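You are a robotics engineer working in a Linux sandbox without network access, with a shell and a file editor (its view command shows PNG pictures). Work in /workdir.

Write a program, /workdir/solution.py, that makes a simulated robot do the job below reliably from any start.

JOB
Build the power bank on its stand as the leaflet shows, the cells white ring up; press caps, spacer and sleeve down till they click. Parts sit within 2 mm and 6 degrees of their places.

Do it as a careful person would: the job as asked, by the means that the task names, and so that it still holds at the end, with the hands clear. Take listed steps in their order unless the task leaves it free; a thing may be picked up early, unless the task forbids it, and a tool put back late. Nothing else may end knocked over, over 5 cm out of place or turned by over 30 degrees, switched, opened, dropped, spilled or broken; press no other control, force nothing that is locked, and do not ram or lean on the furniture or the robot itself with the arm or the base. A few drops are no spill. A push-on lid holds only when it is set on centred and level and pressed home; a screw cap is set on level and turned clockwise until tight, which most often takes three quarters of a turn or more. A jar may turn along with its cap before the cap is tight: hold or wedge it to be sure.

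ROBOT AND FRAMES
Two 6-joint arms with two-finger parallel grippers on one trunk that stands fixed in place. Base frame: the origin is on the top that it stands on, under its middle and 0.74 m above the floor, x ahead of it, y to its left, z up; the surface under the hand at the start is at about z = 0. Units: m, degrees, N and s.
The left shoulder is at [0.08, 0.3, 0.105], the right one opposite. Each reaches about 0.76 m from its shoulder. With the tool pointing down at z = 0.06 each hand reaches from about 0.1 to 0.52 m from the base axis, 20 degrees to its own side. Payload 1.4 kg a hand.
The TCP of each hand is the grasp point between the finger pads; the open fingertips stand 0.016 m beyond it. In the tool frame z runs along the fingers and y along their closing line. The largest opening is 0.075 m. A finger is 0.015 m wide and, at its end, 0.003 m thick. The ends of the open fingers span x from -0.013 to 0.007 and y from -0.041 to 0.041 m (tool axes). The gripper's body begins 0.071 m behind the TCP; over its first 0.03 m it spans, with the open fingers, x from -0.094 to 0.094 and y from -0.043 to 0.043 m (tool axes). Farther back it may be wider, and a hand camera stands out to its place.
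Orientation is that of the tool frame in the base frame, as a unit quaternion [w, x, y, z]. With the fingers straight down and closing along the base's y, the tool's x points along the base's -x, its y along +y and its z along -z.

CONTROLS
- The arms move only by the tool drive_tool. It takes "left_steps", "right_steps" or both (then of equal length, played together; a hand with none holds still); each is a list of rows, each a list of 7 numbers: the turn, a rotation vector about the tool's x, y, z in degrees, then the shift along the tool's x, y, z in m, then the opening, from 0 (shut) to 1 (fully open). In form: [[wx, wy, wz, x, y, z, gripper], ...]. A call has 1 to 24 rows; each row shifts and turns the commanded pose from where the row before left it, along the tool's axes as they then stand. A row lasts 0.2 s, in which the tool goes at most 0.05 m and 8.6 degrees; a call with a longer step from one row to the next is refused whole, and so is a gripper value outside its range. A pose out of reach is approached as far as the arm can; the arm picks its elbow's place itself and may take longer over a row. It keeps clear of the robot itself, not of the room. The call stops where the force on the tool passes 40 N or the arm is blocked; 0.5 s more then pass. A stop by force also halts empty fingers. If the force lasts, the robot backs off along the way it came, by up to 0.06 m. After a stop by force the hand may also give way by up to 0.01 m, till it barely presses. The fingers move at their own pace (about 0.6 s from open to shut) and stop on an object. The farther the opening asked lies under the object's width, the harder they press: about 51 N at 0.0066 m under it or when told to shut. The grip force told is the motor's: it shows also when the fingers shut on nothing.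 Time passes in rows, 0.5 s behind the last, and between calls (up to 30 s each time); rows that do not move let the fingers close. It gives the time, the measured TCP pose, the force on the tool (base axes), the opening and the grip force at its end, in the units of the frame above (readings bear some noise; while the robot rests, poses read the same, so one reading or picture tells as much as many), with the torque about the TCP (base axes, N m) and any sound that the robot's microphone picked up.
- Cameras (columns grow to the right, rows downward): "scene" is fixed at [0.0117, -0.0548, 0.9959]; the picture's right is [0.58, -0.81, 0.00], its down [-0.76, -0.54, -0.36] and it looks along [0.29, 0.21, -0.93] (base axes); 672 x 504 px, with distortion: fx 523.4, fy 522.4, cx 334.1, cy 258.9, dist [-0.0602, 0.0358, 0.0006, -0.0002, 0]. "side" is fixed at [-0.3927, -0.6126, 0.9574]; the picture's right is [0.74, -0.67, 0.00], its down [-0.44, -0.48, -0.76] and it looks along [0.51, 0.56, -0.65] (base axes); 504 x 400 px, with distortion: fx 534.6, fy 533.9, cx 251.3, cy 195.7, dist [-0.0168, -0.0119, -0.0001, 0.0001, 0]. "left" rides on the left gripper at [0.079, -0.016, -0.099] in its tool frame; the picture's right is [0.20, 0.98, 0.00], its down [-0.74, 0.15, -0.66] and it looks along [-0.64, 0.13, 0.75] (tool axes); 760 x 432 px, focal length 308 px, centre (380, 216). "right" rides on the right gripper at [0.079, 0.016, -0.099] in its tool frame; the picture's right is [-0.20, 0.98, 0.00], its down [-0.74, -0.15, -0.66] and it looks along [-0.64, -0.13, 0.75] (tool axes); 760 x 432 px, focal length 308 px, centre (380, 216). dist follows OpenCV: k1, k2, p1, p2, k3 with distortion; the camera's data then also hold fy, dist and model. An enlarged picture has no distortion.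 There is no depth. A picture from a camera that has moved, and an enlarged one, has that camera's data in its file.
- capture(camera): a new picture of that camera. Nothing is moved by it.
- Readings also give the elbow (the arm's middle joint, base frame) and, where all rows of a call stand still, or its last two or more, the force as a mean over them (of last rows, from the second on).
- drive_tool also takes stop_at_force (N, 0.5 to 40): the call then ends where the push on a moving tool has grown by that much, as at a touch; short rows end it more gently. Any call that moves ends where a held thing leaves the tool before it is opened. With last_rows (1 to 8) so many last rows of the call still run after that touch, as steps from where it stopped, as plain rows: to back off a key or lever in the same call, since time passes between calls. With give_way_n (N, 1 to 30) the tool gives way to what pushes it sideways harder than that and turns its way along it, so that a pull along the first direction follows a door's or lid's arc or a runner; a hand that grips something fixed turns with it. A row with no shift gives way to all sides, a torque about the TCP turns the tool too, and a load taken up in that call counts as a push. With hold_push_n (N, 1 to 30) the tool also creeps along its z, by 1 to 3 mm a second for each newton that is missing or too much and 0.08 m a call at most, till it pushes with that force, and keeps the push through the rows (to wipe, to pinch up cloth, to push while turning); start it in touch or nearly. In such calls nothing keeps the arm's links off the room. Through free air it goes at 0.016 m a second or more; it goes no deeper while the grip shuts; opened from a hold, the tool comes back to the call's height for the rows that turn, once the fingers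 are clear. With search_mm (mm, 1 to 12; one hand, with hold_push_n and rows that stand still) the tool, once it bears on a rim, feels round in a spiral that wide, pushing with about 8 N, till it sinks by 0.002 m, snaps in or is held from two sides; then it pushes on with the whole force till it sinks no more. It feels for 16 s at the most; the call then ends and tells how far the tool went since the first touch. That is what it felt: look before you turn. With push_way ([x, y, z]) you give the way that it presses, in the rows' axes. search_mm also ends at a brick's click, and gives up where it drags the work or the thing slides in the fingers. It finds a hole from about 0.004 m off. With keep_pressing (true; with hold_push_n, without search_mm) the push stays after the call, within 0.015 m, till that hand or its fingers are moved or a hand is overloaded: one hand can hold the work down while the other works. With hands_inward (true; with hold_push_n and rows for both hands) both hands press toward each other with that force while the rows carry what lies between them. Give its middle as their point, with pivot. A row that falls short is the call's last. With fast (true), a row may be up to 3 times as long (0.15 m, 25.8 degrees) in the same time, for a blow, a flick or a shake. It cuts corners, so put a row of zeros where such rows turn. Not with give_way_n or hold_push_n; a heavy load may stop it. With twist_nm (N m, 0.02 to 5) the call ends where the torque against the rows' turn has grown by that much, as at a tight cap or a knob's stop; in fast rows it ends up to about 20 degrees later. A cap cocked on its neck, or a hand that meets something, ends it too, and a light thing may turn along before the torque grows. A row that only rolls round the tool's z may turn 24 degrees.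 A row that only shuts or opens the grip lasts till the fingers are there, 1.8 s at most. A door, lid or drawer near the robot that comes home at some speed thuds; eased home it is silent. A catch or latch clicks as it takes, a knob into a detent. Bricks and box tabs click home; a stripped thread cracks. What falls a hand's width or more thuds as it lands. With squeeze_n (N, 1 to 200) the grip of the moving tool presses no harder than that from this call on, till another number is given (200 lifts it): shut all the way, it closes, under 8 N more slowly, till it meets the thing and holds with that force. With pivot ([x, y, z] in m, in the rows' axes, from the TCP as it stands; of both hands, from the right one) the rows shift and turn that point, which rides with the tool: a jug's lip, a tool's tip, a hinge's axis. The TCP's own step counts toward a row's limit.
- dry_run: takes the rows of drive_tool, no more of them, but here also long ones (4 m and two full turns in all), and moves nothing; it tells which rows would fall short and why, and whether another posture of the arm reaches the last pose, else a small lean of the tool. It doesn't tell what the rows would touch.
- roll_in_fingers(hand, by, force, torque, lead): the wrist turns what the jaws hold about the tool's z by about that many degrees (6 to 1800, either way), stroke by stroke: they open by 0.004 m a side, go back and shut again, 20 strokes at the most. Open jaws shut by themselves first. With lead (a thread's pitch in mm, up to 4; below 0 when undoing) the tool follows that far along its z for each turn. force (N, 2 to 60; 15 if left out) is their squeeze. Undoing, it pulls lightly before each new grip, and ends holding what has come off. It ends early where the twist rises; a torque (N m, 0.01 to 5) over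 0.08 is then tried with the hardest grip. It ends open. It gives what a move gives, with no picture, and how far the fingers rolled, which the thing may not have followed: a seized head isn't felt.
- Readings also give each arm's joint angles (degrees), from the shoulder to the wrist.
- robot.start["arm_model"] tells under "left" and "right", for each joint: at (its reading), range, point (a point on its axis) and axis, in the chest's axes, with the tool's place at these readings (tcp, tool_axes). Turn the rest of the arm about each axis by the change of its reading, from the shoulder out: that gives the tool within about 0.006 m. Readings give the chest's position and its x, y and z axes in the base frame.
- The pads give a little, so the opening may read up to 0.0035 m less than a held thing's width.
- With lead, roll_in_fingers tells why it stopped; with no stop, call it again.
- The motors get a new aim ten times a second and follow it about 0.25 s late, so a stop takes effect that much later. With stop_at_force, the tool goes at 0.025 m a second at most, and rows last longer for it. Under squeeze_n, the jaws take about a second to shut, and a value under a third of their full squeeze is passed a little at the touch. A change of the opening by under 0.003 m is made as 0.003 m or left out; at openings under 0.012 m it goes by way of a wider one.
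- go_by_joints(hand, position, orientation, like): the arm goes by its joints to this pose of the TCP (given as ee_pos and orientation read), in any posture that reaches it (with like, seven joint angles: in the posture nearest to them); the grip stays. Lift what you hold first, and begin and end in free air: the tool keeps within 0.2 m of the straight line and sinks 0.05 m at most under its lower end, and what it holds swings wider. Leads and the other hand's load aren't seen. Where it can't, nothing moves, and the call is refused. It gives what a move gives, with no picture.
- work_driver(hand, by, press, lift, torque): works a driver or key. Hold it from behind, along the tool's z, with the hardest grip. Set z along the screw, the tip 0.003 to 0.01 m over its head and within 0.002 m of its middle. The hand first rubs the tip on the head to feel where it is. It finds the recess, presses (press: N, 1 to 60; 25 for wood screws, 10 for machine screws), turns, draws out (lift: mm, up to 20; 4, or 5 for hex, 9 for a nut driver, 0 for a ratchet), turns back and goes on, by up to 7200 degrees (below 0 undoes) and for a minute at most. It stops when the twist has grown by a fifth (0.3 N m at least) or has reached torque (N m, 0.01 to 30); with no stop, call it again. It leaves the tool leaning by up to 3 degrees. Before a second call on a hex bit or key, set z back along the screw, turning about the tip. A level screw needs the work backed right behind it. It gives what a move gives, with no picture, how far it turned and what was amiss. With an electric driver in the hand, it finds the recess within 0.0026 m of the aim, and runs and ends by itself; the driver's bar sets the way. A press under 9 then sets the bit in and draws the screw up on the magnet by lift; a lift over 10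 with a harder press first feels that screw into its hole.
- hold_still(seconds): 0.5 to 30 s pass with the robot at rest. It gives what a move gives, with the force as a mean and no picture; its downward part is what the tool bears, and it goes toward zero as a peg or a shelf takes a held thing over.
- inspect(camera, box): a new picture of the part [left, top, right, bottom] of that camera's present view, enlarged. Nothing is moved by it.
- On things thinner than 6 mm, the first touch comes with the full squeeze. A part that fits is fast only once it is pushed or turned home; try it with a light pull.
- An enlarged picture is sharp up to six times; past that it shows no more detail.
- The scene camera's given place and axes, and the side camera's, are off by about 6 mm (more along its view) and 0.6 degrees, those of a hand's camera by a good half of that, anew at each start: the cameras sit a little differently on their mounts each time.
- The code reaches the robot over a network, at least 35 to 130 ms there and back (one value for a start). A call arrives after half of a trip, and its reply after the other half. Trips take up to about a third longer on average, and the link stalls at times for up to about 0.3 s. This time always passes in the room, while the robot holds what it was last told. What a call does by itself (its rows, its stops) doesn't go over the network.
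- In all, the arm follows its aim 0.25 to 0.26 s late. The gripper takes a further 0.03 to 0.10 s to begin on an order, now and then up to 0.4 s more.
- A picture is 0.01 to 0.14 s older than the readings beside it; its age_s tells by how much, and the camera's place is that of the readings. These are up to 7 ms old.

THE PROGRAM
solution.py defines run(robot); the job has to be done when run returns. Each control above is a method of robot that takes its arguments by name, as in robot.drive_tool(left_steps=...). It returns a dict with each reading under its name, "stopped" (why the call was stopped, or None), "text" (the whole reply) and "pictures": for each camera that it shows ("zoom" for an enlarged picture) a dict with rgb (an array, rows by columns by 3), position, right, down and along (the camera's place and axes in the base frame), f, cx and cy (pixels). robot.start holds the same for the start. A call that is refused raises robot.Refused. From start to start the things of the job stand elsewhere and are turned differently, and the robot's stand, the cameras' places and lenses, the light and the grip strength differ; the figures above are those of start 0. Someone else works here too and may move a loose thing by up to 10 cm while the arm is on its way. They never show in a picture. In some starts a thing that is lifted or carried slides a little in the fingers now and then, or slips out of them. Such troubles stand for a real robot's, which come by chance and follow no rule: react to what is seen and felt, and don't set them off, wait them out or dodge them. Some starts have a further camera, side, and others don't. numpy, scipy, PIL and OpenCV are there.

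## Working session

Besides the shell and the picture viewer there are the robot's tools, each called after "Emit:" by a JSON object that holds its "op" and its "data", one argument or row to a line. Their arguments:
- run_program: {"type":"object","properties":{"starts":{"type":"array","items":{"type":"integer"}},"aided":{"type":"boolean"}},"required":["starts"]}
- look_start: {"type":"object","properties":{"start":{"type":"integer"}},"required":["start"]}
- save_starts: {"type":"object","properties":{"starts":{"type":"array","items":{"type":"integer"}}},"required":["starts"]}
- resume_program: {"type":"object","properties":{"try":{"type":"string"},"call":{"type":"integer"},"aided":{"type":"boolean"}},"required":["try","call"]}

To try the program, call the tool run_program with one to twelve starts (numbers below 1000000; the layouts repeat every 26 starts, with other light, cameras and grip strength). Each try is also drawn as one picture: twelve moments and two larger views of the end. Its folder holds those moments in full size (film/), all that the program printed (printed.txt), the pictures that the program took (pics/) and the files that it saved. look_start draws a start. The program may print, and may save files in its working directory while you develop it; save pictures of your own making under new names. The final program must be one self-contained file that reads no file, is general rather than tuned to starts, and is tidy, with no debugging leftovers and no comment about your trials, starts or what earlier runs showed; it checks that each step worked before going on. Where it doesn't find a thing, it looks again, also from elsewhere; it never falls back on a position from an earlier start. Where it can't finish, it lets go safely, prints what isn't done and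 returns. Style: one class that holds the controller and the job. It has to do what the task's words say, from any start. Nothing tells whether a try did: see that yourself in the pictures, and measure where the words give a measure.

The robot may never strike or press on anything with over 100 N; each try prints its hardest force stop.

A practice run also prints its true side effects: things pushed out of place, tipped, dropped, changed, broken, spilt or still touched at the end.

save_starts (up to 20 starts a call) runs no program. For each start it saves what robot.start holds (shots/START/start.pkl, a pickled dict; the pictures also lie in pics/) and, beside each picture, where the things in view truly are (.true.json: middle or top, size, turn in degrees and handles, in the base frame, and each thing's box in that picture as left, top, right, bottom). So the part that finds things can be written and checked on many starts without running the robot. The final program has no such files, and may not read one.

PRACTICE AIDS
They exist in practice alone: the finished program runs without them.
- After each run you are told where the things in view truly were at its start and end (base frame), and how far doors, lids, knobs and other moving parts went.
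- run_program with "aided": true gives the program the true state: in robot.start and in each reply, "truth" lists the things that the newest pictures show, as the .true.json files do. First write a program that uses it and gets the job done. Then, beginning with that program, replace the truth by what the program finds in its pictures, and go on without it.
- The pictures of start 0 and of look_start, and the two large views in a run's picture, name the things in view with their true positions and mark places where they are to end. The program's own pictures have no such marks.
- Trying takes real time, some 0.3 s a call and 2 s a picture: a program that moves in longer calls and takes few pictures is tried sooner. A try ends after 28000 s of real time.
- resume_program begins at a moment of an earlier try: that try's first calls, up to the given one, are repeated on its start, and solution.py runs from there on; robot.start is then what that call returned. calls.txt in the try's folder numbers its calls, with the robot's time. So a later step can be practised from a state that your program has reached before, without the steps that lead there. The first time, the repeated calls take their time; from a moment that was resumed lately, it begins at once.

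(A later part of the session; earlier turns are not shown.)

Emit:
{"op": "run_program", "data": {
  "starts": [148,149,150,151,152,153,154,155,130,131,132,133],
  "aided": true
}}

```text
start 148: the program ran to its end; ended at 1406 s after 945 calls; force stops 0; side effects: none; picture: runs/060_start148/film.png
truly, at the start (base frame, m): steel assembly stand middle [0.363, 0.243, 0.009], turned -59.0 degrees; copper contact plate middle [0.194, 0.476, 0.015], turned -103.0 degrees; purple round cell middle [0.433, 0.385, 0.033], turned -172.0 degrees; purple round cell middle [0.213, -0.026, 0.033], turned 63.0 degrees; purple round cell middle [0.228, 0.132, 0.033], turned 165.0 degrees; purple round cell middle [0.464, 0.233, 0.033], turned 106.0 degrees; purple round cell middle [0.22, 0.09, 0.033], turned 99.0 degrees; red cell bridge middle [0.28, 0.554, 0.011], turned -103.0 degrees; green charger board middle [0.303, 0.451, 0.018], turned -103.0 degrees; black foot cap middle [0.139, 0.488, 0.018], turned -103.0 degrees; white cell spacer middle [0.175, 0.208, 0.011], turned 127.0 degrees; blue metal sleeve middle [0.443, 0.024, 0.015], turned 87.0 degrees; grey top cap middle [0.278, 0.019, 0.004], turned 79.0 degrees; orange dust cap middle [0.199, 0.014, 0.005], turned -64.0 degrees; orange dust cap middle [0.387, -0.1, 0.005], turned -19.0 degrees; teal phone back middle [0.324, -0.29, 0.031], turned -90.0 degrees
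truly, at the end (base frame, m): steel assembly stand middle [0.363, 0.243, 0.009], turned -59.0 degrees; purple round cell middle [0.352, 0.261, 0.055], turned -153.0 degrees; purple round cell middle [0.363, 0.243, 0.055], turned 125.0 degrees; purple round cell middle [0.385, 0.207, 0.055], turned -130.0 degrees; purple round cell middle [0.341, 0.279, 0.055], turned -28.0 degrees; purple round cell middle [0.374, 0.225, 0.055], turned 146.0 degrees; red cell bridge middle [0.363, 0.243, 0.087], turned 122.0 degrees; green charger board middle [0.363, 0.243, 0.095], turned 122.0 degrees; black foot cap middle [0.363, 0.243, 0.019], turned 122.0 degrees; white cell spacer middle [0.363, 0.243, 0.032], turned 122.0 degrees; blue metal sleeve middle [0.363, 0.243, 0.062], turned 122.0 degrees; grey top cap middle [0.363, 0.243, 0.105], turned 122.0 degrees; orange dust cap middle [0.377, 0.221, 0.108], turned -57.0 degrees; orange dust cap middle [0.349, 0.265, 0.108], turned -58.0 degrees; long parts board middle [0.221, 0.47, 0.007], turned -103.0 degrees; teal phone back middle [0.324, -0.29, 0.031], turned -90.0 degrees
The board has slipped out right over its place.
board: the board is not home
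dust cap: the dust cap is not home
dust cap: the dust cap was not gripped well
dust cap: the dust cap is not home
dust cap: the dust cap is not home
dust cap: the dust cap is not home
dust cap: the dust cap was not gripped well
dust cap: the dust cap is not home
dust cap: the dust cap is not home
The power bank is built.

start 149: the program ran to its end; ended at 409 s after 441 calls; force stops 0; side effects: none; picture: runs/060_start149/film.png
truly, at the start (base frame, m): steel assembly stand middle [0.241, 0.49, 0.009], turned -103.0 degrees; copper contact plate middle [0.158, 0.699, 0.015], turned -82.0 degrees; purple round cell middle [0.359, 0.514, 0.033], turned 162.0 degrees; purple round cell middle [0.156, 0.17, 0.033], turned -12.0 degrees; purple round cell middle [0.356, 0.43, 0.033], turned 30.0 degrees; purple round cell middle [0.187, 0.32, 0.033], turned 79.0 degrees; purple round cell middle [0.32, 0.15, 0.033], turned 166.0 degrees; red cell bridge middle [0.097, 0.426, 0.008], turned 1.0 degrees; green charger board middle [0.269, 0.714, 0.018], turned -82.0 degrees; black foot cap middle [0.103, 0.691, 0.018], turned -82.0 degrees; white cell spacer middle [0.402, 0.453, 0.011], turned -91.0 degrees; blue metal sleeve middle [0.378, 0.251, 0.043], turned -94.0 degrees; grey top cap middle [0.11, 0.548, 0.004], turned -31.0 degrees; orange dust cap middle [0.423, 0.192, 0.005], turned -90.0 degrees; orange dust cap middle [0.196, 0.263, 0.005], turned -126.0 degrees; long parts board middle [0.186, 0.702, 0.007], turned -82.0 degrees
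truly, at the end (base frame, m): steel assembly stand middle [0.221, 0.465, 0.009], turned -98.0 degrees; copper contact plate middle [0.221, 0.465, 0.021], turned -98.0 degrees; purple round cell middle [0.359, 0.514, 0.033], turned 162.0 degrees; purple round cell middle [0.156, 0.17, 0.033], turned -12.0 degrees; purple round cell middle [0.356, 0.43, 0.033], turned 30.0 degrees; purple round cell middle [0.187, 0.32, 0.033], turned 79.0 degrees; purple round cell middle [0.32, 0.15, 0.033], turned 166.0 degrees; red cell bridge middle [0.097, 0.426, 0.008], turned 1.0 degrees; green charger board middle [0.269, 0.714, 0.018], turned -82.0 degrees; black foot cap middle [0.221, 0.465, 0.019], turned -98.0 degrees; white cell spacer middle [0.402, 0.453, 0.011], turned -91.0 degrees; blue metal sleeve middle [0.378, 0.251, 0.043], turned -94.0 degrees; grey top cap middle [0.11, 0.548, 0.004], turned -31.0 degrees; orange dust cap middle [0.423, 0.192, 0.005], turned -90.0 degrees; orange dust cap middle [0.196, 0.263, 0.005], turned -126.0 degrees; new socket board middle [0.239, 0.095, 0.015], turned -90.0 degrees
plate: the plate is not home
plate: the plate was not gripped well
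plate: the plate was not gripped well
plate: the plate was not gripped well
plate: the plate was not gripped well
plate: the plate was not gripped well
plate: the plate was not gripped well
plate: the left arm was stopped: stopped in row 1 (left hand): the held thing left the tool; the commanded pose is now the measured one
plate: the left arm was stopped: stopped in row 5 (left hand): the held thing left the tool; the commanded pose is now the measured one
plate: the plate was not gripped well
plate: the plate was not gripped well
plate: the plate was not gripped well
plate: the plate was not gripped well
plate: the plate was not gripped well
plate: the plate was not gripped well
plate: the plate was not gripped well
Giving up: the plate could not be fitted.
Not fitted: plate, spacer, cell, bridge, board, sleeve, top cap, dust cap.

start 150: the program ran to its end; ended at 1566 s after 1091 calls; force stops 1, the hardest at 44 N; side effects: none; picture: runs/060_start150/film.png
truly, at the start (base frame, m): steel assembly stand middle [0.294, 0.167, 0.009], turned -86.0 degrees; copper contact plate middle [0.311, 0.379, 0.015], turned -88.0 degrees; purple round cell middle [0.452, 0.174, 0.033], turned 5.0 degrees; purple round cell middle [0.42, 0.131, 0.033], turned 148.0 degrees; purple round cell middle [0.272, -0.022, 0.033], turned -119.0 degrees; purple round cell middle [0.303, -0.144, 0.033], turned 120.0 degrees; purple round cell middle [0.441, -0.053, 0.033], turned -107.0 degrees; red cell bridge middle [0.367, 0.381, 0.013], turned -88.0 degrees; green charger board middle [0.423, 0.382, 0.018], turned -88.0 degrees; black foot cap middle [0.255, 0.378, 0.018], turned -88.0 degrees; white cell spacer middle [0.155, 0.262, 0.011],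 turned -68.0 degrees; blue metal sleeve middle [0.142, 0.038, 0.015], turned 151.0 degrees; grey top cap middle [0.136, -0.114, 0.004], turned -14.0 degrees; orange dust cap middle [0.475, -0.127, 0.005], turned 81.0 degrees; orange dust cap middle [0.255, -0.084, 0.005], turned -149.0 degrees; teal phone back middle [0.324, -0.39, 0.031], turned -90.0 degrees
truly, at the end (base frame, m): steel assembly stand middle [0.294, 0.167, 0.009], turned -86.0 degrees; copper contact plate middle [0.294, 0.167, 0.021], turned 94.0 degrees; purple round cell middle [0.294, 0.167, 0.055], turned -171.0 degrees; purple round cell middle [0.296, 0.146, 0.055], turned -18.0 degrees; purple round cell middle [0.297, 0.125, 0.055], turned -39.0 degrees; purple round cell middle [0.293, 0.188, 0.055], turned 101.0 degrees; purple round cell middle [0.291, 0.209, 0.055], turned -149.0 degrees; red cell bridge middle [0.294, 0.167, 0.087], turned 95.0 degrees; green charger board middle [0.294, 0.167, 0.095], turned 94.0 degrees; black foot cap middle [0.294, 0.167, 0.019], turned 94.0 degrees; white cell spacer middle [0.294, 0.167, 0.032], turned -86.0 degrees; blue metal sleeve middle [0.294, 0.167, 0.062], turned 95.0 degrees; grey top cap middle [0.294, 0.167, 0.105], turned -85.0 degrees; orange dust cap middle [0.296, 0.141, 0.108], turned -86.0 degrees; orange dust cap middle [0.292, 0.193, 0.108], turned 95.0 degrees; long parts board middle [0.339, 0.38, 0.007], turned -88.0 degrees
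spacer: the right arm would meet the robot
dust cap: the dust cap is not home
dust cap: the dust cap was not gripped well
dust cap: the dust cap was not gripped well
dust cap: the dust cap was not gripped well
dust cap: the dust cap was not gripped well
dust cap: the dust cap does not go in
dust cap: the dust cap is not home
dust cap: the dust cap is not home
dust cap: the dust cap was not gripped well
dust cap: the dust cap was not gripped well
dust cap: the dust cap is not home
dust cap: the dust cap was not gripped well
dust cap: the dust cap is not home
dust cap: the dust cap is not home
The power bank is built.

start 151: the program ran to its end; ended at 1436 s after 1163 calls; force stops 1, the hardest at 52 N; side effects: none; picture: runs/060_start151/film.png
truly, at the start (base frame, m): steel assembly stand middle [0.232, 0.281, 0.009], turned 172.0 degrees; copper contact plate middle [0.298, 0.466, 0.015], turned -100.0 degrees; purple round cell middle [0.054, 0.069, 0.033], turned 85.0 degrees; purple round cell middle [0.1, -0.079, 0.033], turned 6.0 degrees; purple round cell middle [0.367, 0.304, 0.033], turned 6.0 degrees; purple round cell middle [0.489, 0.0, 0.033], turned -167.0 degrees; purple round cell middle [0.422, 0.188, 0.033], turned -131.0 degrees; red cell bridge middle [0.427, 0.295, 0.008], turned 70.0 degrees; green charger board middle [0.408, 0.448, 0.018], turned -100.0 degrees; black foot cap middle [0.243, 0.476, 0.018], turned -100.0 degrees; white cell spacer middle [0.157, 0.092, 0.011], turned -6.0 degrees; blue metal sleeve middle [0.424, 0.026, 0.043], turned -83.0 degrees; grey top cap middle [0.44, 0.168, 0.004], turned 47.0 degrees; orange dust cap middle [0.18, 0.135, 0.005], turned 46.0 degrees; orange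 dust cap middle [0.241, -0.032, 0.005], turned -23.0 degrees; teal phone back middle [0.324, -0.29, 0.031], turned -90.0 degrees
truly, at the end (base frame, m): steel assembly stand middle [0.232, 0.281, 0.009], turned 172.0 degrees; copper contact plate middle [0.231, 0.282, 0.021], turned 172.0 degrees; purple round cell middle [0.232, 0.282, 0.055], turned 5.0 degrees; purple round cell middle [0.273, 0.276, 0.055], turned -58.0 degrees; purple round cell middle [0.19, 0.287, 0.055], turned -167.0 degrees; purple round cell middle [0.252, 0.279, 0.055], turned -98.0 degrees; red cell bridge middle [0.232, 0.282, 0.087], turned -8.0 degrees; green charger board middle [0.232, 0.281, 0.095], turned 172.0 degrees; black foot cap middle [0.232, 0.281, 0.019], turned 172.0 degrees; white cell spacer middle [0.232, 0.281, 0.032], turned -8.0 degrees; blue metal sleeve middle [0.232, 0.281, 0.062], turned -8.0 degrees; grey top cap middle [0.232, 0.281, 0.105], turned 172.0 degrees; orange dust cap middle [0.257, 0.278, 0.108], turned -8.0 degrees; orange dust cap middle [0.206, 0.285, 0.108], turned -8.0 degrees; long parts board middle [0.326, 0.462, 0.007], turned -100.0 degrees; teal phone back middle [0.324, -0.29, 0.031], turned -90.0 degrees
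spacer: the spacer is not home
spacer: the spacer is not home
spacer: the spacer is not home
dust cap: the dust cap is not home
dust cap: the dust cap is not home
dust cap: the dust cap is not home
dust cap: the dust cap was not gripped well
dust cap: the dust cap was not gripped well
dust cap: the dust cap is not home
dust cap: the dust cap was not gripped well
dust cap: the dust cap is not home
dust cap: the dust cap is not home
The power bank is built.

start 152: the program ran to its end; ended at 1732 s after 1280 calls; force stops 0; side effects: none; picture: runs/060_start152/film.png
truly, at the start (base frame, m): steel assembly stand middle [0.206, 0.341, 0.009], turned 94.0 degrees; copper contact plate middle [0.3, 0.552, 0.015], turned -76.0 degrees; purple round cell middle [0.312, 0.286, 0.033], turned -157.0 degrees; purple round cell middle [0.484, 0.066, 0.033], turned 85.0 degrees; purple round cell middle [0.26, 0.212, 0.033], turned -64.0 degrees; purple round cell middle [0.418, 0.43, 0.033], turned -82.0 degrees; purple round cell middle [0.431, 0.266, 0.033], turned 24.0 degrees; red cell bridge middle [0.075, 0.55, 0.008], turned 67.0 degrees; green charger board middle [0.408, 0.578, 0.018], turned -76.0 degrees; black foot cap middle [0.245, 0.539, 0.018], turned -76.0 degrees; white cell spacer middle [0.266, 0.096, 0.011], turned -53.0 degrees; blue metal sleeve middle [0.348, 0.381, 0.015], turned -90.0 degrees; grey top cap middle [0.042, 0.145, 0.004], turned -10.0 degrees; orange dust cap middle [0.087, 0.031, 0.005], turned 30.0 degrees; orange dust cap middle [0.204, -0.008, 0.005], turned -148.0 degrees; teal phone back middle [0.324, -0.19, 0.031], turned -90.0 degrees
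truly, at the end (base frame, m): steel assembly stand middle [0.206, 0.341, 0.009], turned 94.0 degrees; copper contact plate middle [0.229, 0.346, 0.031], turned -78.0 degrees; purple round cell middle [0.254, 0.394, 0.026], turned -79.0 degrees; purple round cell middle [0.272, 0.312, 0.024], turned -88.0 degrees; purple round cell middle [0.258, 0.374, 0.025], turned 95.0 degrees; purple round cell middle [0.267, 0.333, 0.024], turned -78.0 degrees; purple round cell middle [0.263, 0.353, 0.025], turned 107.0 degrees; red cell bridge middle [0.293, 0.36, 0.019], turned 102.0 degrees; green charger board middle [0.301, 0.362, 0.017], turned 102.0 degrees; black foot cap middle [0.227, 0.345, 0.032], turned -78.0 degrees; white cell spacer middle [0.24, 0.348, 0.03], turned 103.0 degrees; blue metal sleeve middle [0.269, 0.355, 0.024], turned 102.0 degrees; grey top cap middle [0.31, 0.364, 0.016], turned 103.0 degrees; orange dust cap middle [0.287, 0.345, 0.04], turned 92.0 degrees; orange dust cap middle [0.307, 0.39, 0.016], turned 103.0 degrees; long parts board middle [0.327, 0.559, 0.007], turned -76.0 degrees
dust cap: the dust cap is not home
dust cap: the dust cap is not home
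dust cap: the dust cap is not home
dust cap: the dust cap is not where it was set down
dust cap: the dust cap is not home
dust cap: the left arm was stopped: stopped in row 5 (left hand): the held thing left the tool; the commanded pose is now the measured one
dust cap: no dust cap is in sight
dust cap: no dust cap is in sight
dust cap: no dust cap is in sight
dust cap: no dust cap is in sight
Giving up: the dust cap could not be fitted.
Not fitted: dust cap.

start 153: the program ran to its end; ended at 1142 s after 770 calls; force stops 0; side effects: none; picture: runs/060_start153/film.png
truly, at the start (base frame, m): steel assembly stand middle [0.315, 0.148, 0.009], turned 98.0 degrees; copper contact plate middle [0.259, 0.344, 0.015], turned -85.0 degrees; purple round cell middle [0.235, -0.059, 0.033], turned -90.0 degrees; purple round cell middle [0.138, -0.085, 0.033], turned 78.0 degrees; purple round cell middle [0.141, -0.131, 0.033], turned -151.0 degrees; purple round cell middle [0.464, -0.19, 0.033], turned 124.0 degrees; purple round cell middle [0.474, -0.108, 0.033], turned -23.0 degrees; red cell bridge middle [0.111, 0.169, 0.008], turned -175.0 degrees; green charger board middle [0.371, 0.354, 0.018], turned -85.0 degrees; black foot cap middle [0.203, 0.339, 0.018], turned -85.0 degrees; white cell spacer middle [0.472, 0.197, 0.011], turned 93.0 degrees; blue metal sleeve middle [0.42, -0.038, 0.043], turned -90.0 degrees; grey top cap middle [0.098, 0.089, 0.004], turned 10.0 degrees; orange dust cap middle [0.423, 0.18, 0.005], turned -18.0 degrees; orange dust cap middle [0.429, 0.091, 0.005], turned -43.0 degrees; teal phone back middle [0.324, -0.39, 0.031], turned -90.0 degrees
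truly, at the end (base frame, m): steel assembly stand middle [0.315, 0.148, 0.009], turned 98.0 degrees; copper contact plate middle [0.315, 0.148, 0.021], turned 98.0 degrees; purple round cell middle [0.318, 0.127, 0.055], turned -13.0 degrees; purple round cell middle [0.321, 0.107, 0.055], turned 11.0 degrees; purple round cell middle [0.315, 0.148, 0.055], turned 94.0 degrees; purple round cell middle [0.309, 0.19, 0.055], turned 95.0 degrees; red cell bridge middle [0.315, 0.148, 0.087], turned 98.0 degrees; green charger board middle [0.315, 0.148, 0.095], turned 98.0 degrees; black foot cap middle [0.315, 0.148, 0.019], turned 98.0 degrees; white cell spacer middle [0.315, 0.148, 0.032], turned 98.0 degrees; blue metal sleeve middle [0.315, 0.148, 0.062], turned -82.0 degrees; grey top cap middle [0.315, 0.148, 0.105], turned 98.0 degrees; orange dust cap middle [0.311, 0.174, 0.108], turned -81.0 degrees; orange dust cap middle [0.318, 0.122, 0.108], turned -83.0 degrees; long parts board middle [0.287, 0.346, 0.007], turned -85.0 degrees; teal phone back middle [0.324, -0.39, 0.031], turned -90.0 degrees
dust cap: the dust cap is not home
dust cap: the dust cap is not home
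dust cap: the dust cap is not home
dust cap: the dust cap is not home
dust cap: the dust cap is not home
dust cap: the dust cap was not gripped well
dust cap: the dust cap was not gripped well
dust cap: the dust cap was not gripped well
dust cap: the dust cap is not home
The power bank is built.

start 154: the program ran to its end; ended at 1735 s after 1284 calls; force stops 0; side effects: none; picture: runs/060_start154/film.png
truly, at the start (base frame, m): steel assembly stand middle [0.404, 0.04, 0.009], turned 24.0 degrees; copper contact plate middle [0.295, 0.282, 0.015], turned -90.0 degrees; purple round cell middle [0.411, -0.31, 0.033], turned -80.0 degrees; purple round cell middle [0.262, 0.126, 0.033], turned -52.0 degrees; purple round cell middle [0.484, -0.252, 0.033], turned -3.0 degrees; purple round cell middle [0.286, -0.207, 0.033], turned -118.0 degrees; purple round cell middle [0.212, -0.057, 0.033], turned 90.0 degrees; red cell bridge middle [0.157, 0.112, 0.008], turned -149.0 degrees; green charger board middle [0.407, 0.283, 0.018], turned -90.0 degrees; black foot cap middle [0.239, 0.282, 0.018], turned -90.0 degrees; white cell spacer middle [0.179, -0.246, 0.011], turned 169.0 degrees; blue metal sleeve middle [0.441, -0.136, 0.043], turned -93.0 degrees; grey top cap middle [0.226, -0.005, 0.004], turned 171.0 degrees; orange dust cap middle [0.189, -0.316, 0.005], turned -86.0 degrees; orange dust cap middle [0.274, -0.067, 0.005], turned 21.0 degrees; long parts board middle [0.323, 0.283, 0.007], turned -90.0 degrees
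truly, at the end (base frame, m): steel assembly stand middle [0.404, 0.04, 0.009], turned 24.0 degrees; copper contact plate middle [0.404, 0.04, 0.021], turned -157.0 degrees; purple round cell middle [0.423, 0.048, 0.055], turned -115.0 degrees; purple round cell middle [0.366, 0.023, 0.055], turned -88.0 degrees; purple round cell middle [0.385, 0.031, 0.055], turned -103.0 degrees; red cell bridge middle [0.404, 0.04, 0.087], turned -156.0 degrees; green charger board middle [0.404, 0.04, 0.095], turned 24.0 degrees; black foot cap middle [0.404, 0.04, 0.019], turned -156.0 degrees; white cell spacer middle [0.404, 0.04, 0.032], turned 24.0 degrees; blue metal sleeve middle [0.404, 0.04, 0.062], turned -156.0 degrees; grey top cap middle [0.404, 0.04, 0.105], turned 24.0 degrees; orange dust cap middle [0.428, 0.05, 0.108], turned 24.0 degrees; orange dust cap middle [0.38, 0.029, 0.11], turned -156.0 degrees; long parts board middle [0.323, 0.283, 0.007], turned -90.0 degrees; teal phone back middle [0.324, -0.49, 0.031], turned -90.0 degrees; new socket board middle [0.289, -0.355, 0.015], turned -90.0 degrees
cell: the cell is not home
dust cap: the dust cap is not home
dust cap: the dust cap is not where it was
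dust cap: the dust cap is not home
dust cap: the dust cap is not home
dust cap: the dust cap was not gripped well
dust cap: the dust cap is not where it was
dust cap: no dust cap is in sight
dust cap: no dust cap is in sight
dust cap: no dust cap is in sight
dust cap: the dust cap is not home
dust cap: the dust cap is not home
dust cap: the dust cap was not gripped well
Giving up: the dust cap could not be fitted.
Not fitted: dust cap.

start 155: the program ran to its end; ended at 1137 s after 766 calls; force stops 0; side effects: none; picture: runs/060_start155/film.png
truly, at the start (base frame, m): steel assembly stand middle [0.264, 0.1, 0.009], turned -90.0 degrees; copper contact plate middle [0.259, 0.317, 0.015], turned -96.0 degrees; purple round cell middle [0.393, 0.065, 0.033], turned 36.0 degrees; purple round cell middle [0.185, -0.212, 0.033], turned 161.0 degrees; purple round cell middle [0.331, 0.035, 0.033], turned 92.0 degrees; purple round cell middle [0.377, -0.138, 0.033], turned -107.0 degrees; purple round cell middle [0.14, 0.103, 0.033], turned 151.0 degrees; red cell bridge middle [0.386, 0.164, 0.008], turned -126.0 degrees; green charger board middle [0.37, 0.304, 0.018], turned -96.0 degrees; black foot cap middle [0.203, 0.323, 0.018], turned -96.0 degrees; white cell spacer middle [0.06, -0.145, 0.011], turned -60.0 degrees; blue metal sleeve middle [0.186, -0.119, 0.015], turned 176.0 degrees; grey top cap middle [0.058, 0.141, 0.004], turned -67.0 degrees; orange dust cap middle [0.266, -0.211, 0.005], turned 62.0 degrees; orange dust cap middle [0.21, -0.011, 0.005], turned -109.0 degrees; red parts bin middle [0.544, 0.397, 0.063], turned -94.0 degrees
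truly, at the end (base frame, m): steel assembly stand middle [0.264, 0.1, 0.009], turned -90.0 degrees; copper contact plate middle [0.264, 0.1, 0.021], turned 90.0 degrees; purple round cell middle [0.264, 0.1, 0.055], turned -104.0 degrees; purple round cell middle [0.264, 0.121, 0.055], turned 116.0 degrees; purple round cell middle [0.264, 0.079, 0.055], turned 88.0 degrees; purple round cell middle [0.264, 0.142, 0.055], turned -130.0 degrees; purple round cell middle [0.264, 0.058, 0.055], turned -124.0 degrees; red cell bridge middle [0.264, 0.1, 0.087], turned -90.0 degrees; green charger board middle [0.264, 0.1, 0.095], turned 90.0 degrees; black foot cap middle [0.264, 0.1, 0.019], turned 90.0 degrees; white cell spacer middle [0.264, 0.1, 0.032], turned -90.0 degrees; blue metal sleeve middle [0.264, 0.1, 0.062], turned 90.0 degrees; grey top cap middle [0.264, 0.1, 0.105], turned -90.0 degrees; orange dust cap middle [0.264, 0.074, 0.108], turned 90.0 degrees; orange dust cap middle [0.264, 0.126, 0.108], turned -90.0 degrees; long parts board middle [0.286, 0.314, 0.007], turned -96.0 degrees
dust cap: the dust cap is not home
dust cap: the dust cap is not home
dust cap: the dust cap is not home
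dust cap: the dust cap is not home
dust cap: the dust cap is not home
dust cap: the dust cap is not home
dust cap: the dust cap was not gripped well
dust cap: the dust cap was not gripped well
The power bank is built.

start 130: the program ran to its end; ended at 1772 s after 1285 calls; force stops 0; side effects: none; picture: runs/060_start130/film.png
truly, at the start (base frame, m): steel assembly stand middle [0.276, 0.114, 0.009], turned -171.0 degrees; copper contact plate middle [0.26, 0.334, 0.015], turned -116.0 degrees; purple round cell middle [0.047, 0.105, 0.033], turned 92.0 degrees; purple round cell middle [0.416, -0.122, 0.033], turned -12.0 degrees; purple round cell middle [0.447, 0.064, 0.033], turned 91.0 degrees; purple round cell middle [0.386, 0.137, 0.033], turned 151.0 degrees; purple round cell middle [0.454, 0.113, 0.033], turned 128.0 degrees; red cell bridge middle [0.466, 0.3, 0.008], turned -89.0 degrees; green charger board middle [0.361, 0.285, 0.018], turned -116.0 degrees; black foot cap middle [0.21, 0.358, 0.018], turned -116.0 degrees; white cell spacer middle [0.112, -0.001, 0.011], turned -58.0 degrees; blue metal sleeve middle [0.455, -0.024, 0.043], turned -94.0 degrees; grey top cap middle [0.205, -0.016, 0.004], turned -119.0 degrees; orange dust cap middle [0.258, -0.11, 0.005], turned 24.0 degrees; orange dust cap middle [0.125, 0.169, 0.005], turned -95.0 degrees; teal phone back middle [0.324, -0.39, 0.031], turned -90.0 degrees
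truly, at the end (base frame, m): steel assembly stand middle [0.276, 0.114, 0.009], turned -171.0 degrees; copper contact plate middle [0.276, 0.114, 0.021], turned -171.0 degrees; purple round cell middle [0.318, 0.121, 0.055], turned 108.0 degrees; purple round cell middle [0.256, 0.11, 0.055], turned 10.0 degrees; purple round cell middle [0.297, 0.117, 0.055], turned -144.0 degrees; purple round cell middle [0.276, 0.114, 0.055], turned -89.0 degrees; red cell bridge middle [0.276, 0.114, 0.087], turned 9.0 degrees; green charger board middle [0.276, 0.114, 0.095], turned -171.0 degrees; black foot cap middle [0.276, 0.114, 0.019], turned -171.0 degrees; white cell spacer middle [0.276, 0.114, 0.032], turned 9.0 degrees; blue metal sleeve middle [0.276, 0.114, 0.062], turned 9.0 degrees; grey top cap middle [0.276, 0.114, 0.105], turned 9.0 degrees; orange dust cap middle [0.251, 0.11, 0.108], turned 9.0 degrees; orange dust cap middle [0.302, 0.118, 0.108], turned -172.0 degrees; long parts board middle [0.285, 0.321, 0.007], turned -116.0 degrees; teal phone back middle [0.324, -0.39, 0.031], turned -90.0 degrees
sleeve: the sleeve is not home
dust cap: the dust cap is not home
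dust cap: the dust cap does not go in
dust cap: the dust cap is not home
dust cap: the dust cap is not home
dust cap: the left arm was stopped: stopped in row 22 (left hand): the held thing left the tool; the commanded pose is now the measured one
dust cap: the dust cap is not home
dust cap: the dust cap is not home
dust cap: the dust cap is not home
dust cap: the dust cap is not home
dust cap: the dust cap was not gripped well
dust cap: the dust cap is not home
dust cap: the dust cap is not home
dust cap: the dust cap does not go in
dust cap: the dust cap is not home
The power bank is built.

start 131: the program ran to its end; ended at 1106 s after 757 calls; force stops 0; side effects: none; picture: runs/060_start131/film.png
truly, at the start (base frame, m): steel assembly stand middle [0.281, 0.144, 0.009], turned 89.0 degrees; copper contact plate middle [0.244, 0.339, 0.015], turned -101.0 degrees; purple round cell middle [0.206, 0.196, 0.033], turned 35.0 degrees; purple round cell middle [0.276, -0.154, 0.033], turned -83.0 degrees; purple round cell middle [0.242, -0.079, 0.033], turned 174.0 degrees; purple round cell middle [0.368, 0.077, 0.033], turned 75.0 degrees; purple round cell middle [0.297, -0.052, 0.033], turned -24.0 degrees; red cell bridge middle [0.444, 0.143, 0.008], turned 62.0 degrees; green charger board middle [0.354, 0.319, 0.018], turned -101.0 degrees; black foot cap middle [0.189, 0.35, 0.018], turned -101.0 degrees; white cell spacer middle [0.441, -0.136, 0.011], turned -135.0 degrees; blue metal sleeve middle [0.17, -0.16, 0.015], turned 4.0 degrees; grey top cap middle [0.189, 0.002, 0.004], turned 163.0 degrees; orange dust cap middle [0.109, 0.181, 0.005], turned 170.0 degrees; orange dust cap middle [0.133, -0.069, 0.005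], turned -91.0 degrees; teal phone back middle [0.324, -0.39, 0.031], turned -90.0 degrees
truly, at the end (base frame, m): steel assembly stand middle [0.281, 0.144, 0.009], turned 89.0 degrees; copper contact plate middle [0.281, 0.144, 0.021], turned 89.0 degrees; purple round cell middle [0.28, 0.102, 0.055], turned 94.0 degrees; purple round cell middle [0.281, 0.144, 0.055], turned -99.0 degrees; purple round cell middle [0.281, 0.123, 0.055], turned -44.0 degrees; purple round cell middle [0.282, 0.165, 0.055], turned 53.0 degrees; red cell bridge middle [0.281, 0.144, 0.087], turned 88.0 degrees; green charger board middle [0.282, 0.144, 0.095], turned 89.0 degrees; black foot cap middle [0.281, 0.144, 0.019], turned 88.0 degrees; blue metal sleeve middle [0.281, 0.144, 0.062], turned -92.0 degrees; grey top cap middle [0.281, 0.144, 0.105], turned 88.0 degrees; orange dust cap middle [0.282, 0.17, 0.108], turned -92.0 degrees; orange dust cap middle [0.281, 0.118, 0.108], turned -92.0 degrees; long parts board middle [0.271, 0.334, 0.007], turned -101.0 degrees; teal phone back middle [0.324, -0.39, 0.031], turned -90.0 degrees; new socket board middle [0.289, -0.255, 0.015], turned -90.0 degrees
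dust cap: the dust cap is not home
dust cap: the dust cap is not home
dust cap: the dust cap is not home
dust cap: the dust cap was not gripped well
dust cap: the dust cap was not gripped well
dust cap: the dust cap is not home
dust cap: the dust cap is not home
dust cap: the dust cap is not home
The power bank is built.

start 132: the program ran to its end; ended at 1405 s after 955 calls; force stops 0; side effects: none; picture: runs/060_start132/film.png
truly, at the start (base frame, m): steel assembly stand middle [0.301, 0.261, 0.009], turned -92.0 degrees; copper contact plate middle [0.209, 0.465, 0.015], turned -84.0 degrees; purple round cell middle [0.212, -0.078, 0.033], turned 80.0 degrees; purple round cell middle [0.283, 0.053, 0.033], turned -93.0 degrees; purple round cell middle [0.141, 0.137, 0.033], turned -8.0 degrees; purple round cell middle [0.164, 0.002, 0.033], turned 98.0 degrees; purple round cell middle [0.126, 0.182, 0.033], turned -138.0 degrees; red cell bridge middle [0.193, 0.174, 0.008], turned -97.0 degrees; green charger board middle [0.32, 0.478, 0.018], turned -84.0 degrees; black foot cap middle [0.153, 0.459, 0.018], turned -84.0 degrees; white cell spacer middle [0.412, 0.278, 0.011], turned -64.0 degrees; blue metal sleeve middle [0.438, 0.111, 0.015], turned 113.0 degrees; grey top cap middle [0.141, 0.066, 0.004], turned 12.0 degrees; orange dust cap middle [0.531, -0.021, 0.005], turned 69.0 degrees; orange dust cap middle [0.18, 0.275, 0.005], turned 147.0 degrees; teal phone back middle [0.324, -0.29, 0.031], turned -90.0 degrees
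truly, at the end (base frame, m): steel assembly stand middle [0.301, 0.261, 0.009], turned -92.0 degrees; copper contact plate middle [0.301, 0.26, 0.021], turned -93.0 degrees; purple round cell middle [0.299, 0.219, 0.055], turned 127.0 degrees; purple round cell middle [0.302, 0.26, 0.055], turned 77.0 degrees; purple round cell middle [0.303, 0.302, 0.055], turned 172.0 degrees; purple round cell middle [0.302, 0.282, 0.055], turned -137.0 degrees; purple round cell middle [0.3, 0.24, 0.055], turned -20.0 degrees; red cell bridge middle [0.302, 0.261, 0.087], turned -93.0 degrees; green charger board middle [0.302, 0.261, 0.095], turned 87.0 degrees; black foot cap middle [0.301, 0.261, 0.019], turned -93.0 degrees; white cell spacer middle [0.301, 0.261, 0.032], turned 87.0 degrees; blue metal sleeve middle [0.301, 0.261, 0.062], turned -93.0 degrees; grey top cap middle [0.301, 0.261, 0.105], turned -93.0 degrees; orange dust cap middle [0.3, 0.235, 0.108], turned -94.0 degrees; orange dust cap middle [0.303, 0.287, 0.108], turned -91.0 degrees; long parts board middle [0.237, 0.468, 0.007], turned -84.0 degrees
dust cap: the dust cap is not home
dust cap: the dust cap is not home
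dust cap: the dust cap was not gripped well
dust cap: the dust cap is not home
dust cap: the left arm would meet the robot
dust cap: the dust cap is not home
dust cap: the dust cap is not home
dust cap: the dust cap was not gripped well
dust cap: the dust cap is not home
The power bank is built.

start 133: the program ran to its end; ended at 1258 s after 892 calls; force stops 0; side effects: none; picture: runs/060_start133/film.png
truly, at the start (base frame, m): steel assembly stand middle [0.344, 0.017, 0.009], turned 171.0 degrees; copper contact plate middle [0.31, 0.269, 0.015], turned -64.0 degrees; purple round cell middle [0.209, -0.342, 0.033], turned 149.0 degrees; purple round cell middle [0.22, -0.251, 0.033], turned -8.0 degrees; purple round cell middle [0.238, -0.086, 0.033], turned 64.0 degrees; purple round cell middle [0.517, -0.208, 0.033], turned 88.0 degrees; purple round cell middle [0.46, -0.06, 0.033], turned 162.0 degrees; red cell bridge middle [0.254, 0.128, 0.008], turned 10.0 degrees; green charger board middle [0.41, 0.319, 0.018], turned -64.0 degrees; black foot cap middle [0.259, 0.244, 0.018], turned -64.0 degrees; white cell spacer middle [0.114, 0.006, 0.011], turned 109.0 degrees; blue metal sleeve middle [0.421, -0.2, 0.043], turned -84.0 degrees; grey top cap middle [0.128, -0.16, 0.004], turned -98.0 degrees; orange dust cap middle [0.408, -0.288, 0.005], turned 164.0 degrees; orange dust cap middle [0.235, 0.036, 0.005], turned -135.0 degrees; long parts board middle [0.335, 0.282, 0.007], turned -64.0 degrees
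truly, at the end (base frame, m): steel assembly stand middle [0.344, 0.017, 0.009], turned 171.0 degrees; copper contact plate middle [0.344, 0.016, 0.021], turned -10.0 degrees; purple round cell middle [0.365, 0.013, 0.055], turned 179.0 degrees; purple round cell middle [0.323, 0.02, 0.055], turned 145.0 degrees; purple round cell middle [0.303, 0.023, 0.055], turned 77.0 degrees; red cell bridge middle [0.344, 0.017, 0.087], turned -9.0 degrees; green charger board middle [0.344, 0.017, 0.095], turned -9.0 degrees; black foot cap middle [0.344, 0.017, 0.019], turned -9.0 degrees; white cell spacer middle [0.344, 0.017, 0.032], turned 171.0 degrees; blue metal sleeve middle [0.344, 0.017, 0.062], turned 171.0 degrees; grey top cap middle [0.344, 0.017, 0.105], turned -9.0 degrees; orange dust cap middle [0.369, 0.012, 0.108], turned 171.0 degrees; orange dust cap middle [0.318, 0.021, 0.108], turned -10.0 degrees; long parts board middle [0.335, 0.282, 0.007], turned -64.0 degrees; teal phone back middle [0.324, -0.49, 0.031], turned -90.0 degrees; new socket board middle [0.289, -0.355, 0.015], turned -90.0 degrees
cell: the right arm was stopped: stopped in row 6 (right hand): the held thing left the tool; the commanded pose is now the measured one
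dust cap: the dust cap is not home
dust cap: the dust cap is not home
dust cap: the dust cap is not home
dust cap: the dust cap is not home
dust cap: the dust cap was not gripped well
dust cap: the dust cap was not gripped well
dust cap: the dust cap is not home
dust cap: the dust cap is not home
dust cap: the dust cap was not gripped well
dust cap: the dust cap is not where it was set down
The power bank is built.
```

```bash
cd /workdir && L=runs/060_start149/log.txt; n=$(grep -n "PLAN plate" $L | head -1 | cut -d: -f1); sed -n "$n,\$p" $L | grep -v " mv \|route\|SNAP\|lowered" | head -75 | cut -c1-165
```

```text
102 PLAN plate [165 699 13] tilt 0 left w21 skew [0 0] tip [0 0 0] lean 10 roll 0 cost 1.0 seat 0/1
104 observe plate left f307 OK m0.96 s1.00 [0.6 -1.4 4.0 -0.2 -0.5 -0.0]
106 observe plate left f591 OK m0.96 s1.00 [-0.0 -1.9 -0.2 0.1 -0.1 -0.0]
112 width plate 20.60
115 observe plate left f580 OK m0.96 s0.87 [0.1 -0.1 0.2 0.1 -0.2 0.0]
116 observe stand left f307 OK m0.99 s0.30 [-13.8 1.5 -1.9 -0.4 1.4 -0.6]
118 observe plate left f464 OK m0.98 s0.87 [-0.0 0.0 0.0 0.1 -0.0 0.0]
118 observe stand left f464 OK m0.83 s0.46 [-3.6 -0.2 0.5 0.1 -0.5 0.7]
118 align plate [3.74 0.26 -0.00 -0.05 0.10 -0.42] 3.79
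120 observe plate left f463 OK m0.97 s0.87 [-0.1 -0.0 0.1 0.1 0.1 0.0]
120 observe stand left f463 OK m0.85 s0.48 [1.7 0.1 0.2 0.0 -0.4 0.1]
120 align plate [-3.61 0.61 -0.00 0.48 1.43 -0.45] 3.74
122 observe plate left f464 OK m0.97 s0.87 [0.0 -0.0 0.0 0.1 -0.0 0.0]
122 observe stand left f464 OK m0.80 s0.53 [0.3 0.1 0.1 -0.0 -0.3 0.0]
122 align plate [-0.55 -0.14 -0.00 0.49 0.71 -0.02] 0.57
123 misfit plate [-0.0 -0.3 7.7 0.4 0.7 0.1] F [3.5]
124 observe plate left f450 OK m0.98 s0.87 [-0.1 -0.0 0.1 0.0 0.0 0.0]
124 observe stand left f450 OK m0.78 s0.53 [0.4 -0.1 -0.3 0.0 -0.3 0.1]
124 misfit plate [-0.2 -0.2 8.0 0.4 0.8 0.1] F [3.5]
127 observe stand left f502 OK m0.85 s0.52 [-2.0 -0.5 0.4 -0.0 0.3 0.0]
127 observe plate left f502 OK m1.00 s1.00 [0.4 -0.2 3.3 0.2 -3.8 -0.1]
127 misfit plate [0.3 -0.2 4.2 0.1 -3.7 -0.0] F []
127 fitted plate False 0
127 TROUBLE the plate is not home
140 observe stand scene f1923 NO m0.13 s0.76 [0.0 4.0 -0.8 0.1 -0.0 -0.0]
140 observe stand scene f1923 NO m0.17 s0.76 [-5.2 5.2 -0.1 0.0 0.0 1.2]
140 observe stand scene f1923 NO m0.12 s0.92 [87.9 -36.3 0.1 -0.0 -0.0 -16.1]
140 observe sleeve scene f1923 OK m0.97 s1.00 [-0.1 -0.3 -0.8 -0.1 -0.0 -0.0]
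140 observe top cap scene f1923 OK m1.00 s1.00 [0.0 -0.0 -0.3 0.0 0.0 -0.0]
140 observe bridge scene f1923 OK m1.00 s1.00 [-0.0 0.0 0.1 0.0 -0.0 -0.0]
140 observe board scene f1923 OK m0.91 s1.00 [-0.0 0.1 0.4 -0.1 -0.0 0.0]
140 observe spacer scene f1923 OK m0.83 s1.00 [0.0 -0.0 -0.1 -0.0 -0.0 0.0]
140 observe spacer scene f1923 OK m0.83 s1.00 [0.0 -0.0 -0.1 -0.0 -0.0 0.0]
140 observe holder scene f1923 OK m0.91 s1.00 [0.2 0.3 1.4 0.0 0.1 -0.1]
140 observe dust cap scene f1923 OK m1.00 s0.61 [0.1 -0.0 -0.1 -0.0 -0.0 -0.2]
140 observe dust cap scene f1923 NO m0.17 s1.00 [-1.1 -0.3 0.1 0.0 -0.0 1.7]
140 observe dust cap scene f1923 NO m0.56 s1.00 [-0.4 -14.3 0.2 0.0 0.0 4.8]
140 observe cell scene f1923 OK m0.82 s1.00 [0.0 0.0 0.0 0.0 -0.0 -0.0]
140 observe cell scene f1923 OK m0.82 s1.00 [0.1 0.0 -0.0 0.0 -0.0 -1.0]
140 observe cell scene f1923 OK m0.91 s1.00 [-0.0 -0.0 -0.0 -0.0 0.0 0.0]
140 observe cell scene f1923 NO m0.00 s1.00 [0.0 0.0 0.0 0.0 0.0 0.0]
140 observe cell scene f1923 NO m0.17 s1.00 [19.5 -6.9 0.0 0.0 0.1 -0.7]
140 observe cell scene f1923 OK m0.91 s1.00 [-0.1 -0.0 0.0 -0.1 -0.0 -0.0]
140 observe cell scene f1923 OK m0.81 s1.00 [-0.0 -0.0 0.0 -0.0 -0.1 -0.0]
140 observe cell scene f1923 OK m0.81 s1.00 [-0.1 -0.0 0.0 -0.0 -0.1 -0.3]
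140 PLAN plate [246 488 23] tilt 4 left w21 skew [0 0] tip [0 0 1] lean -16 roll 0 cost 1.5 seat 0/1
142 observe plate left f307 OK m1.00 s1.00 [-2.7 -0.1 -1.4 0.4 0.6 0.0]
144 observe plate left f534 OK m0.95 s1.00 [-0.6 0.1 -0.8 0.2 0.3 -0.2]
146 width plate 24.90
148 TROUBLE the plate was not gripped well
161 observe stand scene f1923 NO m0.01 s0.88 [-0.3 -0.2 0.0 -0.0 -0.0 -0.1]
161 observe stand scene f1923 NO m0.13 s0.77 [-12.9 4.0 -0.0 0.0 -0.0 -0.3]
161 observe stand scene f1923 NO m0.05 s1.00 [88.1 -58.1 -0.0 0.0 -0.0 19.4]
161 observe sleeve scene f1923 OK m0.97 s1.00 [-0.1 -0.2 -0.6 -0.1 -0.0 -0.0]
161 observe top cap scene f1923 OK m1.00 s1.00 [0.0 -0.0 -0.2 0.0 0.0 -0.0]
161 observe bridge scene f1923 OK m1.00 s1.00 [-0.0 0.0 0.1 0.0 -0.0 -0.0]
161 observe board scene f1923 OK m0.91 s1.00 [-0.0 0.1 0.3 -0.0 -0.0 0.0]
161 observe spacer scene f1923 OK m0.83 s1.00 [0.0 -0.0 -0.1 -0.0 -0.0 -0.0]
161 observe spacer scene f1923 OK m0.83 s1.00 [0.0 -0.0 -0.1 -0.0 -0.0 -0.0]
161 observe holder scene f1923 OK m0.90 s1.00 [0.2 0.3 1.1 0.0 0.1 -0.1]
161 observe holder scene f1923 OK m0.90 s1.00 [0.2 0.2 1.1 0.0 0.1 -0.1]
161 observe dust cap scene f1923 OK m1.00 s0.61 [0.0 -0.0 -0.1 -0.0 -0.0 -0.1]
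161 observe dust cap scene f1923 NO m0.17 s1.00 [0.0 0.0 -0.0 0.0 0.0 1.9]
161 observe dust cap scene f1923 NO m0.56 s1.00 [0.9 -13.7 0.1 0.0 0.0 4.6]
161 observe cell scene f1923 OK m0.89 s1.00 [0.1 -0.0 -0.0 -0.0 -0.0 -0.0]
161 observe cell scene f1923 OK m0.91 s1.00 [0.1 -0.0 -0.0 -0.0 -0.1 -1.8]
161 observe cell scene f1923 OK m0.93 s1.00 [-0.0 -0.0 -0.0 -0.0 0.0 0.0]
161 observe cell scene f1923 NO m0.00 s1.00 [0.0 -0.0 0.0 0.0 0.0 -0.0]
161 observe cell scene f1923 NO m0.17 s1.00 [18.5 -5.7 0.0 0.0 0.1 -0.4]
161 observe cell scene f1923 OK m0.91 s1.00 [-0.0 -0.0 0.0 -0.1 -0.0 -0.0]
161 observe cell scene f1923 OK m0.81 s1.00 [-0.1 0.0 0.0 0.0 0.0 -0.0]
161 observe cell scene f1923 OK m0.81 s1.00 [-0.1 0.0 0.0 0.0 0.0 -0.2]
161 PLAN plate [246 486 23] tilt 4 left w21 skew [0 0] tip [0 0 1] lean 34 roll 0 cost 4.8 seat 0/1
163 observe plate left f307 OK m0.98 s0.93 [2.6 -3.6 5.5 -0.6 -0.7 0.3]
165 observe plate left f727 OK m0.96 s1.00 [-0.3 0.1 -0.6 -0.1 0.0 -0.2]
```

```bash
cd /workdir && L=runs/060_start152/log.txt; n=$(grep -n "PLAN dust" $L | head -1 | cut -d: -f1); sed -n "$n,\$p" $L | grep "PLAN\|TROUBLE\|LOST\|width\|CYCLE\|fitted\|IDENT\|TRUTH\|TEXT\|observe stand" | head -70 | cut -c1-165
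```

```text
443 PLAN dust cap [213 -6 -0] tilt 0 left w12 skew [0 0] tip [0 0 6] lean 10 roll 0 cost 1.6 seat 26/1
462 width dust cap 10.90
CYCLE True
509 fitted dust cap False 0
509 TROUBLE the dust cap is not home
522 observe stand scene f1705 OK m0.93 s0.72 [-0.4 1.0 0.9 -0.1 -0.0 0.1]
522 PLAN dust cap [212 371 104] tilt 1 left w20 skew [0 0] tip [0 0 5] lean 9 roll 0 cost 13.3 aside
   TEXT every row is in reach
   TEXT every row is in reach
530 width dust cap 19.20
   TEXT every row is in reach
540 PLAN dust cap [320 371 -0] tilt 0 left w12 skew [0 0] tip [0 0 5] lean -0 roll -0 cost 5.0 seat 26/1
548 width dust cap 11.20
CYCLE True
569 fitted dust cap False 0
569 TROUBLE the dust cap is not home
582 observe stand scene f1705 OK m0.94 s0.72 [-0.2 0.2 1.0 -0.1 -0.0 0.1]
582 PLAN dust cap [212 371 104] tilt 1 left w20 skew [0 0] tip [0 0 5] lean 10 roll 0 cost 15.4 aside
   TEXT every row is in reach
   TEXT every row is in reach
591 width dust cap 19.20
600 PLAN dust cap [321 401 -0] tilt 0 left w12 skew [0 0] tip [0 0 6] lean 20 roll -0 cost 6.6 seat 26/1
607 width dust cap 10.90
CYCLE True
626 fitted dust cap False 0
626 TROUBLE the dust cap is not home
639 observe stand scene f1705 OK m0.94 s0.72 [-0.2 0.2 1.0 -0.1 -0.0 0.1]
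639 PLAN dust cap [212 371 104] tilt 1 left w20 skew [0 0] tip [0 0 5] lean 9 roll 0 cost 19.6 aside
   TEXT every row is in reach
   TEXT every row is in reach
648 width dust cap 19.20
657 LOST dust cap [318 370 5]
657 TROUBLE the dust cap is not where it was set down
671 observe stand scene f1705 OK m0.92 s0.72 [-0.1 0.1 1.0 -0.1 -0.0 0.0]
673 observe stand kept f307 NO m0.58 s0.59 [-0.5 0.9 -0.7 0.4 -0.1 -0.5]
677 observe stand kept f307 OK m0.76 s0.47 [0.7 0.9 -0.6 0.5 0.4 0.0]
   TRUTH dust cap [310 367 5] z [0.0, 0.009] yaw 30.0 tilt 0 | est [316 371 5] yaw -163 tilt 44
678 IDENT True
   TRUTH dust cap [310 367 5] z [0.0, 0.009] yaw 30.0 tilt 0 | est [318 370 5] yaw -150 tilt 0
678 PLAN dust cap [318 370 0] tilt 0 left w12 skew [0 0] tip [0 0 5] lean -0 roll 0 cost 11.4 seat 26/1
684 width dust cap 10.90
CYCLE True
   TEXT heard: snap
717 fitted dust cap True 1
717 PLAN dust cap [95 33 1] tilt 0 left w12 skew [0 0] tip [0 0 6] lean -20 roll -0 cost 57.9 seat -26/-1
723 width dust cap 11.20
CYCLE True
741 fitted dust cap False 0
741 TROUBLE the dust cap is not home
755 observe stand scene f1705 OK m0.92 s0.72 [-1.1 1.0 0.8 -0.1 -0.0 -0.1]
755 PLAN dust cap [217 318 104] tilt 1 left w20 skew [0 0] tip [0 0 5] lean 9 roll 1 cost 64.2 aside
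   TEXT every row is in reach
   TEXT every row is in reach
   TEXT every row is in reach
   TEXT every row is in reach
766 width dust cap 18.60
   TEXT every row is in reach
   TEXT stopped in row 5 (left hand): the held thing left the tool; the commanded pose is now the measured one
768 LOST dust cap [219 315 134]
768 TROUBLE the left arm was stopped: stopped in row 5 (left hand): the held thing left the tool; the commanded pose is now the measured one
782 observe stand scene f1705 OK m0.93 s0.72 [-0.3 0.2 1.1 -0.1 -0.0 -0.1]
784 observe stand kept f307 OK m0.66 s0.68 [-2.1 -2.5 -1.2 -0.1 -0.0 -0.8]
787 observe stand kept f307 OK m0.67 s0.45 [-2.5 1.2 -1.6 0.4 0.2 -0.3]
   TRUTH dust cap [202 314 114] z [0.106, 0.121] yaw -163.0 tilt 58 | est [215 319 112] yaw -4 tilt 45
788 IDENT False
   TRUTH dust cap [202 314 114] z [0.106, 0.121] yaw -163.0 tilt 58 | est [215 319 112] yaw -4 tilt 45
801 observe stand scene f1705 OK m0.94 s0.72 [-0.3 0.2 0.8 -0.1 -0.0 -0.1]
   TEXT every row is in reach
804 observe stand kept f307 OK m0.72 s0.62 [-1.6 -3.2 -0.2 -0.4 0.1 -0.3]
   TEXT every row is in reach
```

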